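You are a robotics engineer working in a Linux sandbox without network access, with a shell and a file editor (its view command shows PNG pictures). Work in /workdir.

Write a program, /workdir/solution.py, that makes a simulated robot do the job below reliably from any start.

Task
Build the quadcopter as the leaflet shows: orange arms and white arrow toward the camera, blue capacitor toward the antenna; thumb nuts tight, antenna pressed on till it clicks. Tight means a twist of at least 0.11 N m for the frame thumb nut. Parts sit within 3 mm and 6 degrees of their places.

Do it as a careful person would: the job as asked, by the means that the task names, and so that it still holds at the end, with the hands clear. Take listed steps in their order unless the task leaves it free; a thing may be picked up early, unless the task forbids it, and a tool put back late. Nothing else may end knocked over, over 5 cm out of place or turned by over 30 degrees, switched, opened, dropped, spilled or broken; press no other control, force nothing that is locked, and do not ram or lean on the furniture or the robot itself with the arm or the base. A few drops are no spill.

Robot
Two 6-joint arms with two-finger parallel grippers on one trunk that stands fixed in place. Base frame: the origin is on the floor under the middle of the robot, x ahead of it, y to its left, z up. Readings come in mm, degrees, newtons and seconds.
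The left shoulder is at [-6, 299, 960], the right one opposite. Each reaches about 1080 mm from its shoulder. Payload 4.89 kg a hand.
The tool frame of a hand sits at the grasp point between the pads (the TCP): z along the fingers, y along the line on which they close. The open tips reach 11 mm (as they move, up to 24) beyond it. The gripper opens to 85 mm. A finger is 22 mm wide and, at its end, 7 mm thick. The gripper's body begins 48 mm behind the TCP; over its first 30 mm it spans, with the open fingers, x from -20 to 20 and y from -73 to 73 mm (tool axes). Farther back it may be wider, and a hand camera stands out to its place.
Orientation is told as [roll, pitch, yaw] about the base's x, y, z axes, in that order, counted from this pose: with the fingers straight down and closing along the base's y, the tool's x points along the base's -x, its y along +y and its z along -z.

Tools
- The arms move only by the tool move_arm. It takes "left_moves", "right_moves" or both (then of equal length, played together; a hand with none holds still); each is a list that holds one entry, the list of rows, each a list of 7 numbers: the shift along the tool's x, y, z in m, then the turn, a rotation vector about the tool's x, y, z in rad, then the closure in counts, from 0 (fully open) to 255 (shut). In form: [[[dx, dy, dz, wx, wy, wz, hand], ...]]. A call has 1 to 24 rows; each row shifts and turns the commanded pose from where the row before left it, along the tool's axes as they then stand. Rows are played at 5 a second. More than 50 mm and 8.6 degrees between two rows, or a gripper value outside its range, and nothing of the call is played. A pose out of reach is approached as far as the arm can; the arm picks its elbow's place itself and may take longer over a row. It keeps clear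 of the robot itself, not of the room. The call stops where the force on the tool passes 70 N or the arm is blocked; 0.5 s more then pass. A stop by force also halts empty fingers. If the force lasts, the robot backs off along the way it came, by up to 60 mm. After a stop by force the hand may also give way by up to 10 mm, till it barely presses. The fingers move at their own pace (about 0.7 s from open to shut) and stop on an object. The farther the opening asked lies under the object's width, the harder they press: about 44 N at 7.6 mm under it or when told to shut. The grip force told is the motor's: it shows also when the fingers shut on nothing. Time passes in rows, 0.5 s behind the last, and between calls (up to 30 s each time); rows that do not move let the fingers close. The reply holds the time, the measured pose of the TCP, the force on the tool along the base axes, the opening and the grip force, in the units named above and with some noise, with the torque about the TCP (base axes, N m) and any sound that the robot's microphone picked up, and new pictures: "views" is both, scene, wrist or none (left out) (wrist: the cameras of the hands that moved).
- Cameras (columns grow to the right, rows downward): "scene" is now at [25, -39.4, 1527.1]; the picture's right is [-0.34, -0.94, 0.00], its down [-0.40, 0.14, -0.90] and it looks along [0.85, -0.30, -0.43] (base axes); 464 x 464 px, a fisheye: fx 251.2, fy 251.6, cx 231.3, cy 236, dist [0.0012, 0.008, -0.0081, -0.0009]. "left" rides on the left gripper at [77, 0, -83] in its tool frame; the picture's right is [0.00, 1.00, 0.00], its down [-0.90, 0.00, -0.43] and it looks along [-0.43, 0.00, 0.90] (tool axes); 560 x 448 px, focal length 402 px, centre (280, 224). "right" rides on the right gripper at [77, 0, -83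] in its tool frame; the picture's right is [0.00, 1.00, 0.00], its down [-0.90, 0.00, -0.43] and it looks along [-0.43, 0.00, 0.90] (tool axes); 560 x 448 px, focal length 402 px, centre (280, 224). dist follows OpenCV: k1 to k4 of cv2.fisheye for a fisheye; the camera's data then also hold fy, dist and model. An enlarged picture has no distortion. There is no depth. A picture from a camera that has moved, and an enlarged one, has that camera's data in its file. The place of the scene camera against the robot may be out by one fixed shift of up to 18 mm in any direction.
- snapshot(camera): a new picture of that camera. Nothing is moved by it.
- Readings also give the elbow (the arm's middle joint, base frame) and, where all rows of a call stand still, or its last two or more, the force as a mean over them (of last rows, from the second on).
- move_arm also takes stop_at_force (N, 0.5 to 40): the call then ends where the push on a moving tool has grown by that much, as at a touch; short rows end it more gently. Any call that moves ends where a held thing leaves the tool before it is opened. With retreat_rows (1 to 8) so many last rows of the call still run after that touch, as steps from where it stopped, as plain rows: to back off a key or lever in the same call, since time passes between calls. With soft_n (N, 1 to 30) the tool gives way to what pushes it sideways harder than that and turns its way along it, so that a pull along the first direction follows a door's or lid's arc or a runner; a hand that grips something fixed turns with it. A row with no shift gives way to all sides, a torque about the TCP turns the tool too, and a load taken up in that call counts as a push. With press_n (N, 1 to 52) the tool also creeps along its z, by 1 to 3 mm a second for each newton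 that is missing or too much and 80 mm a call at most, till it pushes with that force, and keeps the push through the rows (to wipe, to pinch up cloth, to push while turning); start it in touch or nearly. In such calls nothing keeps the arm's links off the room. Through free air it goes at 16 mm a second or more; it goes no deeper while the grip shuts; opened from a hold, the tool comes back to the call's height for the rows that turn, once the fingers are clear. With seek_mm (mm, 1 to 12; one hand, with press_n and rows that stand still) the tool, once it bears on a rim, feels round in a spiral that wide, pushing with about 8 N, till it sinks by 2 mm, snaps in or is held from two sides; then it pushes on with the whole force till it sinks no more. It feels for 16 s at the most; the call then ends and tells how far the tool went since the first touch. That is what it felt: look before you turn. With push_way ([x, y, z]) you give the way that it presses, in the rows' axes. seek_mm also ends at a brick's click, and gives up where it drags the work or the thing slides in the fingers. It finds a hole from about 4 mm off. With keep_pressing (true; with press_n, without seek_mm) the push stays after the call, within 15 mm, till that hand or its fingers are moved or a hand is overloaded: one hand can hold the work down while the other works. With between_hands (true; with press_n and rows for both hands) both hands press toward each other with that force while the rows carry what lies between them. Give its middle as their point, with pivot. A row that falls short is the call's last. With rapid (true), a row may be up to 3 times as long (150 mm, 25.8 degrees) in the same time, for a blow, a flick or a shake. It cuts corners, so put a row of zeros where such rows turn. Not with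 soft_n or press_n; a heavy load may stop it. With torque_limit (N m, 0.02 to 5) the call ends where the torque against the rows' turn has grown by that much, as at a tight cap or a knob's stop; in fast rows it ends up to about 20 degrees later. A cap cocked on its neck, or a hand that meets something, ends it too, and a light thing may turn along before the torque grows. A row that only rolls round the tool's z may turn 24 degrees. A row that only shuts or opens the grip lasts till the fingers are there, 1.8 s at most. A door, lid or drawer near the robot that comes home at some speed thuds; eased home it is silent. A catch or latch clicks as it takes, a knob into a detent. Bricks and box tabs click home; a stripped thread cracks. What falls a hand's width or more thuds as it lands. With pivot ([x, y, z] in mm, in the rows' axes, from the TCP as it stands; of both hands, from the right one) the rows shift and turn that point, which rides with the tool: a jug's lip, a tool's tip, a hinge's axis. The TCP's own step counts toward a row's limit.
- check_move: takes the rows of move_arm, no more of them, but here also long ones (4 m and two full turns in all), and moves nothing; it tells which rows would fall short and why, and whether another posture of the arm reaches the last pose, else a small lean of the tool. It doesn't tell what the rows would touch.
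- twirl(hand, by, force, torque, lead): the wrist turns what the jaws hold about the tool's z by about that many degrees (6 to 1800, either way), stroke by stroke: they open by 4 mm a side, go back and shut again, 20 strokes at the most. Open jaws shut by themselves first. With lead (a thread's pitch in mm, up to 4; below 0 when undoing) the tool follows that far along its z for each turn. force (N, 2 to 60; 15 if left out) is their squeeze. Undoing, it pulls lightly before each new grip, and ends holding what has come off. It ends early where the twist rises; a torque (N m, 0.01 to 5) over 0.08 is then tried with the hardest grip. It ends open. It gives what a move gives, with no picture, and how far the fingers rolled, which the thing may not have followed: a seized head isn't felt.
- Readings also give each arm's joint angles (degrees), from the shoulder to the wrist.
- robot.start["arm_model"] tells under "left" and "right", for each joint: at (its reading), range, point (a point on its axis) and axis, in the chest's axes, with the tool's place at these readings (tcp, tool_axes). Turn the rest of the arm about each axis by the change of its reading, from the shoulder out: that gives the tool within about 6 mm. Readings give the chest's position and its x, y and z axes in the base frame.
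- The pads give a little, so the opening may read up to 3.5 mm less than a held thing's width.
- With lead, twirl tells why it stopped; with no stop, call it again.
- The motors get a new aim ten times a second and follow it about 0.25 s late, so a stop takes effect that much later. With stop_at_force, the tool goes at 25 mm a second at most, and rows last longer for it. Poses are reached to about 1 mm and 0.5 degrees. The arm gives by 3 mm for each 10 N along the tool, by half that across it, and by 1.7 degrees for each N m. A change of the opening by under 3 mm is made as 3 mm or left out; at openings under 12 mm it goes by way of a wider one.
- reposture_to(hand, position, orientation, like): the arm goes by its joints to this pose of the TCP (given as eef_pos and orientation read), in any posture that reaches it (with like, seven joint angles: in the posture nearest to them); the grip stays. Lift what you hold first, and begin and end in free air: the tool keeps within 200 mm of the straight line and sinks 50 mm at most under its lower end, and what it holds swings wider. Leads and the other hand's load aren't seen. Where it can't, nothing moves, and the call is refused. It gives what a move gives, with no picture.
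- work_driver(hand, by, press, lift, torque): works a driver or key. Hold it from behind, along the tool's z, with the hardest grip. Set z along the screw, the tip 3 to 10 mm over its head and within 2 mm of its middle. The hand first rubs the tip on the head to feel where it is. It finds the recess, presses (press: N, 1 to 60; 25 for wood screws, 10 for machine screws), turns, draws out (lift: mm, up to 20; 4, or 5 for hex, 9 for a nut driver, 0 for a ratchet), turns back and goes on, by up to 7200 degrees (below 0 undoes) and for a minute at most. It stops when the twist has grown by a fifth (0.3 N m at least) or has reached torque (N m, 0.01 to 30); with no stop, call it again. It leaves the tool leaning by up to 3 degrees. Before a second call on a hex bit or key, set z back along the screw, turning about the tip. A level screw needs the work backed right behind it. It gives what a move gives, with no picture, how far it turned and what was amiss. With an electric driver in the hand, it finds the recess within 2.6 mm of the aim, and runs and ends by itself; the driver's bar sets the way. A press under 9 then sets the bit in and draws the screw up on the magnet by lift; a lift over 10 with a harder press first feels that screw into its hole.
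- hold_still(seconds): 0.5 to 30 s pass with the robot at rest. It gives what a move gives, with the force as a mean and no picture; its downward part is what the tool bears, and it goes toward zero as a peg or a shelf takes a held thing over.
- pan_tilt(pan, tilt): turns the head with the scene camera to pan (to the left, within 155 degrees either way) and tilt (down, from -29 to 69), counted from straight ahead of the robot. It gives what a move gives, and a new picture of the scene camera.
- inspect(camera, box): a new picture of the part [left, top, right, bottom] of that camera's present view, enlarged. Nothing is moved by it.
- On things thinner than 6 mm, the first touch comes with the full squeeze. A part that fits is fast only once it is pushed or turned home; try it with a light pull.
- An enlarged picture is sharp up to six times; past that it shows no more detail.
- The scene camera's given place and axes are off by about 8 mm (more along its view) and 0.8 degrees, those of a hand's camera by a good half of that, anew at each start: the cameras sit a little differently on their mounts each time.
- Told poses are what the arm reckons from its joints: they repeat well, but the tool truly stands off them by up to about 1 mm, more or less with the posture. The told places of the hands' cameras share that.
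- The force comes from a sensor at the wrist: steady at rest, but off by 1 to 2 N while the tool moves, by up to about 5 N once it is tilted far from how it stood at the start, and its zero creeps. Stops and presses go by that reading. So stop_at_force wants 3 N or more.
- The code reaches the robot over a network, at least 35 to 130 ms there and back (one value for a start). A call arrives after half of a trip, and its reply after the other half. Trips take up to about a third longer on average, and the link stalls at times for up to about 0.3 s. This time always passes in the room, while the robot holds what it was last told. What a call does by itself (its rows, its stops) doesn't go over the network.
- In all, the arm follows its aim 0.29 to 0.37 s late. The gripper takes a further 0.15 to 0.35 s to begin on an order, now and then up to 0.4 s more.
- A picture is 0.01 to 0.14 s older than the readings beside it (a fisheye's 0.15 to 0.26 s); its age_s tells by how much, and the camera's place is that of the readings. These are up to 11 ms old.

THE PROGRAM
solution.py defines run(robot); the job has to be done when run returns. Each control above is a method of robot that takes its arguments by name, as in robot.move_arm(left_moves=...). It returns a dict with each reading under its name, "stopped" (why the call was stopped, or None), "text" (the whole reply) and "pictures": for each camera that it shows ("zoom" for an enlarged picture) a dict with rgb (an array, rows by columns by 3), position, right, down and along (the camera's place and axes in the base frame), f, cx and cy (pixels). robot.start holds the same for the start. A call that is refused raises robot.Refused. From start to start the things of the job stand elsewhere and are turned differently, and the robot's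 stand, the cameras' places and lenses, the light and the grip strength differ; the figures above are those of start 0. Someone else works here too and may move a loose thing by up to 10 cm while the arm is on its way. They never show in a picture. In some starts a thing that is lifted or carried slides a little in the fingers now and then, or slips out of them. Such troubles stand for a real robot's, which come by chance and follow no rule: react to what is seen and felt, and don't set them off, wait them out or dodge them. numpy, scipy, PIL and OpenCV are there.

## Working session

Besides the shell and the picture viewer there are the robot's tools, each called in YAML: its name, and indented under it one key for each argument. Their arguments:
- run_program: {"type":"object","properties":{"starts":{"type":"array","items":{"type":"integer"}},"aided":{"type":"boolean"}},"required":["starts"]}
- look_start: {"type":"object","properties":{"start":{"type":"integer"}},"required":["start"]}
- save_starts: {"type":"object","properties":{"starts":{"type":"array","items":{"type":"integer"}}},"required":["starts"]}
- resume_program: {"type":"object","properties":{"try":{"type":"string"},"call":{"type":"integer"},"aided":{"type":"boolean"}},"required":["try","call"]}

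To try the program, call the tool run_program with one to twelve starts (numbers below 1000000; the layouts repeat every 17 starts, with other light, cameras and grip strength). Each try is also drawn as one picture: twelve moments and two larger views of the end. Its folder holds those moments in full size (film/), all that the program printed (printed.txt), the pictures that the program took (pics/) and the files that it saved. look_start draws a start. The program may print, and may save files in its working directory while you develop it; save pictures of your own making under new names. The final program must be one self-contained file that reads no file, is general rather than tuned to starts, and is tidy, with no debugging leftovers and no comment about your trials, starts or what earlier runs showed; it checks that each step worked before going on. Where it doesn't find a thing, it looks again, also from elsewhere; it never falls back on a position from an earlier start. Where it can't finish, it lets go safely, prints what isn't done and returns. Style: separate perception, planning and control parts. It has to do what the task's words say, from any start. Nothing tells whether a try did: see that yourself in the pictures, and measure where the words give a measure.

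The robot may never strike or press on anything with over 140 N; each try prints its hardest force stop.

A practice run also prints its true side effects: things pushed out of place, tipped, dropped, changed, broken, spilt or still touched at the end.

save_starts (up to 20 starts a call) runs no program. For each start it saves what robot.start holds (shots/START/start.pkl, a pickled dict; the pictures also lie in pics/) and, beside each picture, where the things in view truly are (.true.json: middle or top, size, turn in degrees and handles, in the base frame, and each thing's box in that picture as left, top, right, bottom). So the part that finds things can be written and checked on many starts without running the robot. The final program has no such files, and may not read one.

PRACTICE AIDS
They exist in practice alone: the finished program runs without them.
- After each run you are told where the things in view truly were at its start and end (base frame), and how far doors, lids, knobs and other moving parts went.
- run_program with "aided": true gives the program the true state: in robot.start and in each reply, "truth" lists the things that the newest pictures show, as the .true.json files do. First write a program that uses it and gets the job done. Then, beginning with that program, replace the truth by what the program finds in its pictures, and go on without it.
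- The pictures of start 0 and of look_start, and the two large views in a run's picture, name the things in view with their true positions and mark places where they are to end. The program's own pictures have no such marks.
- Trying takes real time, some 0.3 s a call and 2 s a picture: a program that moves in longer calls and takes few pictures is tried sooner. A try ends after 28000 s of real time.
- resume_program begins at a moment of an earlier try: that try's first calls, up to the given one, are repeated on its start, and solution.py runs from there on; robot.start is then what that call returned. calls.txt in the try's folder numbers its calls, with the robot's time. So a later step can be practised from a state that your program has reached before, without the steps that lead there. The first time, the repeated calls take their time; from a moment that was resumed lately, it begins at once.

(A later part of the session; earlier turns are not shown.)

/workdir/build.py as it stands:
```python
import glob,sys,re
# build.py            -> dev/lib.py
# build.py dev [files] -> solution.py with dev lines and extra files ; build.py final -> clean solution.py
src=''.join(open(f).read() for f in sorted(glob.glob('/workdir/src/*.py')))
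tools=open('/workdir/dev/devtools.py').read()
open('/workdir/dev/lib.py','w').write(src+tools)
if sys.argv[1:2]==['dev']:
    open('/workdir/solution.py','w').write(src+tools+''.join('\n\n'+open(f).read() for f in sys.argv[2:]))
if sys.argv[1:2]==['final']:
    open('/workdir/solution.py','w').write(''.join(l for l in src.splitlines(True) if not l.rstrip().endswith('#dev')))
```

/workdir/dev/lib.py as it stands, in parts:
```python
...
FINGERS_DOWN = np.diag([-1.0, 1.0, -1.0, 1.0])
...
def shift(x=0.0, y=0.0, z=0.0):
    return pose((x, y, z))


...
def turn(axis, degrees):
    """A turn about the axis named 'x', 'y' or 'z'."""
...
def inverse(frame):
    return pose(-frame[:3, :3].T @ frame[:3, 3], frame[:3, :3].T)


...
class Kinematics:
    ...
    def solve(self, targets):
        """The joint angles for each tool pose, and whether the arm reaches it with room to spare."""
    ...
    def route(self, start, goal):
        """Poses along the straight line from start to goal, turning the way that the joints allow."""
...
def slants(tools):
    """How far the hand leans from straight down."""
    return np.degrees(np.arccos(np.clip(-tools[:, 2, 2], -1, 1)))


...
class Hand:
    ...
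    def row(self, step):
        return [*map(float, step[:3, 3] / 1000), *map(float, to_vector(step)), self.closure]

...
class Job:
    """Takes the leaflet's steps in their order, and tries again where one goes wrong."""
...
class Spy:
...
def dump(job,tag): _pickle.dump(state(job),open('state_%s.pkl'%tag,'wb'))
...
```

View /workdir/pics/a.png

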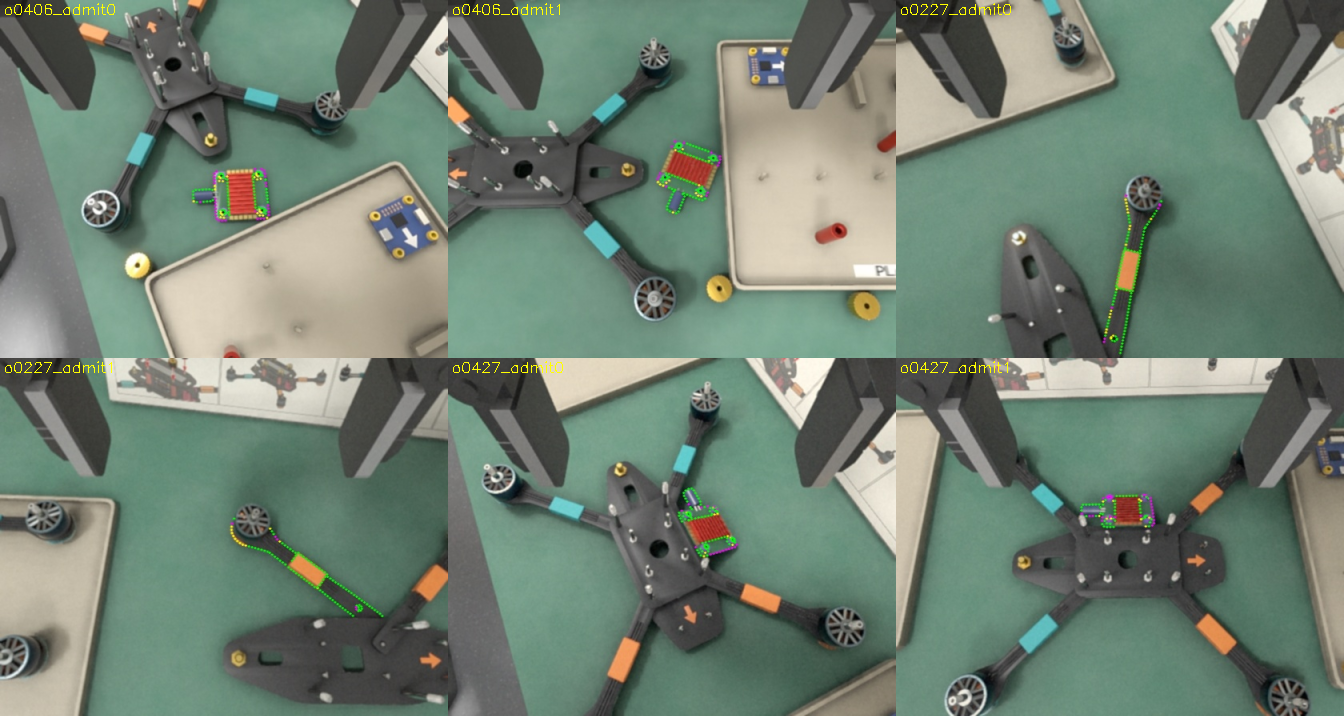

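```bash
cd /workdir && cat > dev/x_probe.py <<'E'
def run(robot):
    robot=Spy(robot); job=Job(robot); rng=np.random.default_rng(0); out=[]
    for h in job.arms.hands:
        n=0
        while n<450:
            s=1 if h.side=='left' else -1
            T=shift(rng.uniform(650,1000),s*rng.uniform(-50,650 if s<0 else 300),rng.uniform(770,900))@turn('z',rng.uniform(0,360))@turn('y',rng.uniform(-77,77))@turn('x',rng.choice([0,0,rng.uniform(-35,35)]))@FINGERS_DOWN
            a,ok=h.kinematics.solve(T)
            if not ok[0] or slants(T[None])[0]<25: continue
            n+=1; way=[h.pose,*h.kinematics.route(h.pose,T)]
            rows=[h.row(inverse(p)@q) for p,q in zip(way,way[1:])]
            try: t=robot.check_move(**{h.side+'_moves':[rows]})['text']
            except robot.Refused as e: t='REFUSED '+str(e)
            out.append((h.side,T,a[0],len(rows),t))
    _pickle.dump(out,open('probe.pkl','wb'))
E
python3 build.py dev dev/x_probe.py
```

```text
(no output)
```

run_program:
  starts: [0]
  aided: true

```text
start 0: the program ran to its end; ended at 95 s after 900 calls; force stops 0; side effects: none; picture: runs/026_start0/film.png
truly, at the start (base frame, mm): bottom plate middle [908.0, -248.0, 767.0], turned 100.0 degrees; orange motor arm middle [727.0, 145.0, 763.0], turned 55.0 degrees; standoff middle [761.0, -511.0, 758.0], turned 23.0 degrees; orange motor arm middle [883.0, -1.0, 769.0], turned -91.0 degrees; standoff middle [860.0, -616.0, 758.0], turned 143.0 degrees; teal motor arm middle [833.0, 0.0, 769.0], turned -91.0 degrees; standoff middle [736.0, -604.0, 754.0], turned 167.0 degrees; teal motor arm middle [933.0, -2.0, 769.0], turned -91.0 degrees; standoff middle [802.0, -575.0, 758.0], turned 1.0 degrees; clamp plate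 middle [781.0, -703.0, 770.0], turned -147.0 degrees; speed controller board middle [885.0, -487.0, 749.0], turned -90.0 degrees; nose camera middle [811.0, 126.0, 757.0], turned -91.0 degrees; top plate middle [866.0, -691.0, 755.0], turned -2.0 degrees; frame thumb nut middle [791.0, -475.0, 750.0], turned -90.0 degrees; frame thumb nut middle [897.0, -588.0, 750.0], turned 162.0 degrees; tail antenna middle [897.0, 129.0, 780.0], turned -91.0 degrees
truly, at the end (base frame, mm): bottom plate middle [908.0, -248.0, 767.0], turned 100.0 degrees; orange motor arm middle [727.0, 145.0, 763.0], turned 55.0 degrees; standoff middle [761.0, -511.0, 758.0], turned 23.0 degrees; orange motor arm middle [883.0, -1.0, 769.0], turned -91.0 degrees; standoff middle [860.0, -616.0, 758.0], turned 143.0 degrees; teal motor arm middle [833.0, 0.0, 769.0], turned -91.0 degrees; standoff middle [736.0, -604.0, 754.0], turned 167.0 degrees; teal motor arm middle [933.0, -2.0, 769.0], turned -91.0 degrees; standoff middle [802.0, -575.0, 758.0], turned 1.0 degrees; clamp plate middle [781.0, -703.0, 770.0], turned -147.0 degrees; speed controller board middle [885.0, -487.0, 749.0], turned -90.0 degrees; nose camera middle [811.0, 126.0, 757.0], turned -91.0 degrees; top plate middle [866.0, -691.0, 755.0], turned -2.0 degrees; frame thumb nut middle [791.0, -475.0, 750.0], turned -90.0 degrees; frame thumb nut middle [897.0, -588.0, 750.0], turned 162.0 degrees; tail antenna middle [897.0, 129.0, 780.0], turned -91.0 degrees
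```

```bash
cd /workdir && python3 - <<'E'
import pickle,re,collections,numpy as np
o=pickle.load(open('runs/026_start0/probe.pkl','rb'))
c=collections.Counter(re.sub(r'[-\d.]+','#',t)[:230] for *_,t in o)
for k,v in c.most_common(12): print(v,repr(k))
for s,T,a,n,t in o:
    if 'short' in t and 'no row' not in t: print(s[0],a.round(),n,T[:3,3].round(),round(np.degrees(np.arccos(-T[2,2]))),re.findall(r'row \d+: [^;)]*',t)[:2])
E
```

```text
847 'every row is in reach'
13 "left hand would fall short: row # (row #: the arm would meet the robot's body; short by # mm and # degrees; no clear posture reaches the last pose from here; it does with the tool turned by [#, #, #] degrees about the base axes)"
13 "right hand would fall short: row # (row #: the arm would meet the robot's body; short by # mm and # degrees; no clear posture reaches the last pose from here; it does with the tool turned by [#, #, #] degrees about the base axes)"
12 'right hand would fall short: row #, # (row #: the arm would meet the other arm; short by # mm and # degrees; no clear posture reaches the last pose from here; it does with the tool turned by [#, #, #] degrees about the base axes)'
6 'right hand would fall short: row #, # (row #: the arm would meet the other arm; short by # mm and # degrees; another posture of the arm reaches the last pose)'
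3 'right hand would fall short: row # (row #: the arm would meet the other arm; short by # mm and # degrees; no clear posture reaches the last pose from here; it does with the tool turned by [#, #, #] degrees about the base axes)'
2 'right hand would fall short: row #, #, # (row #: the arm would meet the other arm; short by # mm and # degrees; another posture of the arm reaches the last pose)'
2 'right hand would fall short: row # (row #: the arm would meet the other arm; short by # mm and # degrees; another posture of the arm reaches the last pose)'
1 'right hand would fall short: row #, # (row #: the arm would meet the other arm; short by # mm and # degrees; no clear posture reaches the last pose from here)'
1 'right hand would fall short: row #, #, # (row #: the arm would meet the other arm; short by # mm and # degrees; no clear posture reaches the last pose from here; it does with the tool turned by [#, #, #] degrees about the base axe'
l [  31.   79.   40.  167.  151. -142.] 6 [885.  18. 845.] 71 ["row 6: the arm would meet the robot's body"]
l [ 40.  64.  57. 114. 159.  98.] 3 [735. -29. 848.] 69 ["row 3: the arm would meet the robot's body"]
l [ 32.  55.  65. 118. 153.  93.] 3 [766.  72. 895.] 63 ["row 3: the arm would meet the robot's body"]
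l [ 39.  66.  61. 156. 156.  59.] 3 [762. -40. 861.] 70 ["row 3: the arm would meet the robot's body"]
l [ 38.  51.  91. 158. 166.  74.] 3 [661.  83. 883.] 76 ["row 3: the arm would meet the robot's body"]
l [  28.   70.   65.  174.  148. -134.] 6 [831.  90. 789.] 65 ["row 6: the arm would meet the robot's body"]
l [  20.   66.   68.  154.  158. -111.] 5 [838. 240. 802.] 69 ["row 5: the arm would meet the robot's body"]
l [ 27.  51.  81. 136. 153. -95.] 5 [748. 165. 864.] 63 ["row 5: the arm would meet the robot's body"]
l [ 21.  55.  75. 121. 165.  99.] 3 [787. 254. 874.] 75 ["row 3: the arm would meet the robot's body"]
l [ 37.  49.  84. 142. 160.  81.] 3 [691.  67. 898.] 70 ["row 3: the arm would meet the robot's body"]
l [  32.   53.   84.  148.  148. -103.] 5 [719.  97. 829.] 59 ["row 5: the arm would meet the robot's body"]
l [ 26.  63.  76. 154. 160.  86.] 3 [778. 179. 802.] 71 ["row 3: the arm would meet the robot's body"]
l [ 33.  71.  47. 141. 146.  62.] 2 [846. -12. 838.] 60 ["row 2: the arm would meet the robot's body"]
r [  34.   77.   44.  177.  143. -151.] 5 [860.  50. 851.] 70 ['row 3: the arm would meet the other arm']
r [-10.  65.  72. 173. 151.  50.] 3 [ 836. -640.  818.] 67 ["row 3: the arm would meet the robot's body"]
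r [  6.  59.  98. 189. 151.  54.] 3 [ 731. -432.  777.] 66 ["row 3: the arm would meet the robot's body"]
r [ 31.  59.  87. 207. 138.  32.] 4 [748. -67. 859.] 71 ['row 3: the arm would meet the other arm']
r [ 33.  73.  29. 107. 142.  79.] 4 [852.  20. 868.] 52 ['row 3: the arm would meet the other arm']
r [  8.  86.  29. 135. 158.  68.] 4 [ 968. -382.  771.] 69 ["row 4: the arm would meet the robot's body"]
r [  -8.   76.   33.  128.  149. -105.] 3 [ 957. -626.  842.] 61 ["row 3: the arm would meet the robot's body"]
r [ 27.  69.  73. 185. 159.  48.] 3 [ 788. -158.  801.] 75 ['row 2: the arm would meet the other arm']
r [ 37.  70.  42. 118. 158.  84.] 4 [814.  26. 878.] 68 ['row 3: the arm would meet the other arm']
r [ 22.  45.  93. 182.  92.   2.] 3 [762.  -9. 863.] 44 ['row 3: the arm would meet the other arm']
r [ 31.  78.  26.  95. 156. 100.] 5 [858. -44. 842.] 66 ['row 3: the arm would meet the other arm']
r [  30.   55.   88.  186.  151. -138.] 4 [ 739. -114.  877.] 69 ['row 3: the arm would meet the other arm']
r [ 35.  58.  78. 171. 153.  52.] 3 [745. -47. 865.] 68 ['row 2: the arm would meet the other arm']
r [  20.   79.   39.  153.  163. -122.] 4 [ 929. -211.  865.] 76 ["row 4: the arm would meet the robot's body"]
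r [ 37.  54.  59. 106. 133.  91.] 4 [704.  27. 866.] 43 ['row 3: the arm would meet the other arm']
r [ 29.  68.  41.  97. 129. -72.] 3 [795. -40. 789.] 40 ['row 3: the arm would meet the other arm']
r [ 24.  53.  69. 159. 108.  15.] 2 [850. -10. 877.] 40 ['row 2: the arm would meet the other arm']
r [ 37.  75.  48. 133. 159.  80.] 4 [798.  17. 784.] 70 ['row 2: the arm would meet the other arm']
r [  29.   60.   86.  191.  132. -147.] 5 [762. -64. 796.] 59 ['row 4: the arm would meet the other arm']
r [  27.   45.   88.  165.  119. -142.] 5 [753. -49. 867.] 42 ['row 4: the arm would meet the other arm']
r [  25.   33.   91.  126.  122. -149.] 5 [ 658. -138.  890.] 32 ['row 4: the arm would meet the other arm']
r [  29.   58.   61.  127.  138. -101.] 3 [805. -63. 854.] 49 ['row 2: the arm would meet the other arm']
r [ 22.  49.  66.  93. 104. 148.] 6 [667. -95. 825.] 25 ['row 6: the arm would meet the other arm']
r [ 34.  77.  32.  78. 151. -56.] 3 [779. -34. 781.] 65 ['row 2: the arm would meet the other arm']
r [  33.   54.   64.  114.  116. -136.] 4 [689.  28. 794.] 26 ['row 3: the arm would meet the other arm']
r [  -6.   72.   42.  137.  156. -115.] 4 [ 939. -593.  881.] 68 ["row 4: the arm would meet the robot's body"]
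r [  31.   68.   69.  168.  146. -126.] 4 [797. -65. 771.] 62 ['row 3: the arm would meet the other arm']
r [ 32.  52.  65. 106. 130. 107.] 5 [705. -44. 842.] 41 ['row 4: the arm would meet the other arm']
r [ 17.  72.  55. 134. 162.  74.] 4 [ 878. -276.  790.] 72 ["row 4: the arm would meet the robot's body"]
r [ 27.  58.  46.  86. 111. 133.] 6 [716. -26. 843.] 27 ['row 5: the arm would meet the other arm']
r [  3.  71.  55. 130. 164.  86.] 4 [ 885. -469.  801.] 74 ["row 4: the arm would meet the robot's body"]
r [  7.  47. 102. 143. 159. -83.] 3 [ 670. -436.  819.] 70 ["row 3: the arm would meet the robot's body"]
r [   6.   45.   87.  135.  150. -115.] 4 [ 764. -423.  882.] 60 ["row 4: the arm would meet the robot's body"]
r [  24.   68.   71.  178.  152. -141.] 4 [ 823. -165.  805.] 69 ["row 4: the arm would meet the robot's body"]
r [   5.   63.   66.  139.  160. -101.] 3 [ 862. -438.  848.] 71 ["row 3: the arm would meet the robot's body"]
r [ 31.  66.  40.  76. 114. 108.] 5 [684.  -7. 791.] 37 ['row 4: the arm would meet the other arm']
r [  -9.   73.   47.  157.  160. -129.] 4 [ 910. -646.  887.] 74 ["row 4: the arm would meet the robot's body"]
r [  35.   41.  101.  176.  131. -136.] 4 [652. -35. 873.] 51 ['row 3: the arm would meet the other arm']
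r [ 23.  49.  72.  99. 121. -52.] 2 [ 673. -148.  806.] 38 ['row 2: the arm would meet the other arm']
r [ 30.  64.  35.  98. 119. -48.] 3 [805.  25. 868.] 29 ['row 2: the arm would meet the other arm']
```

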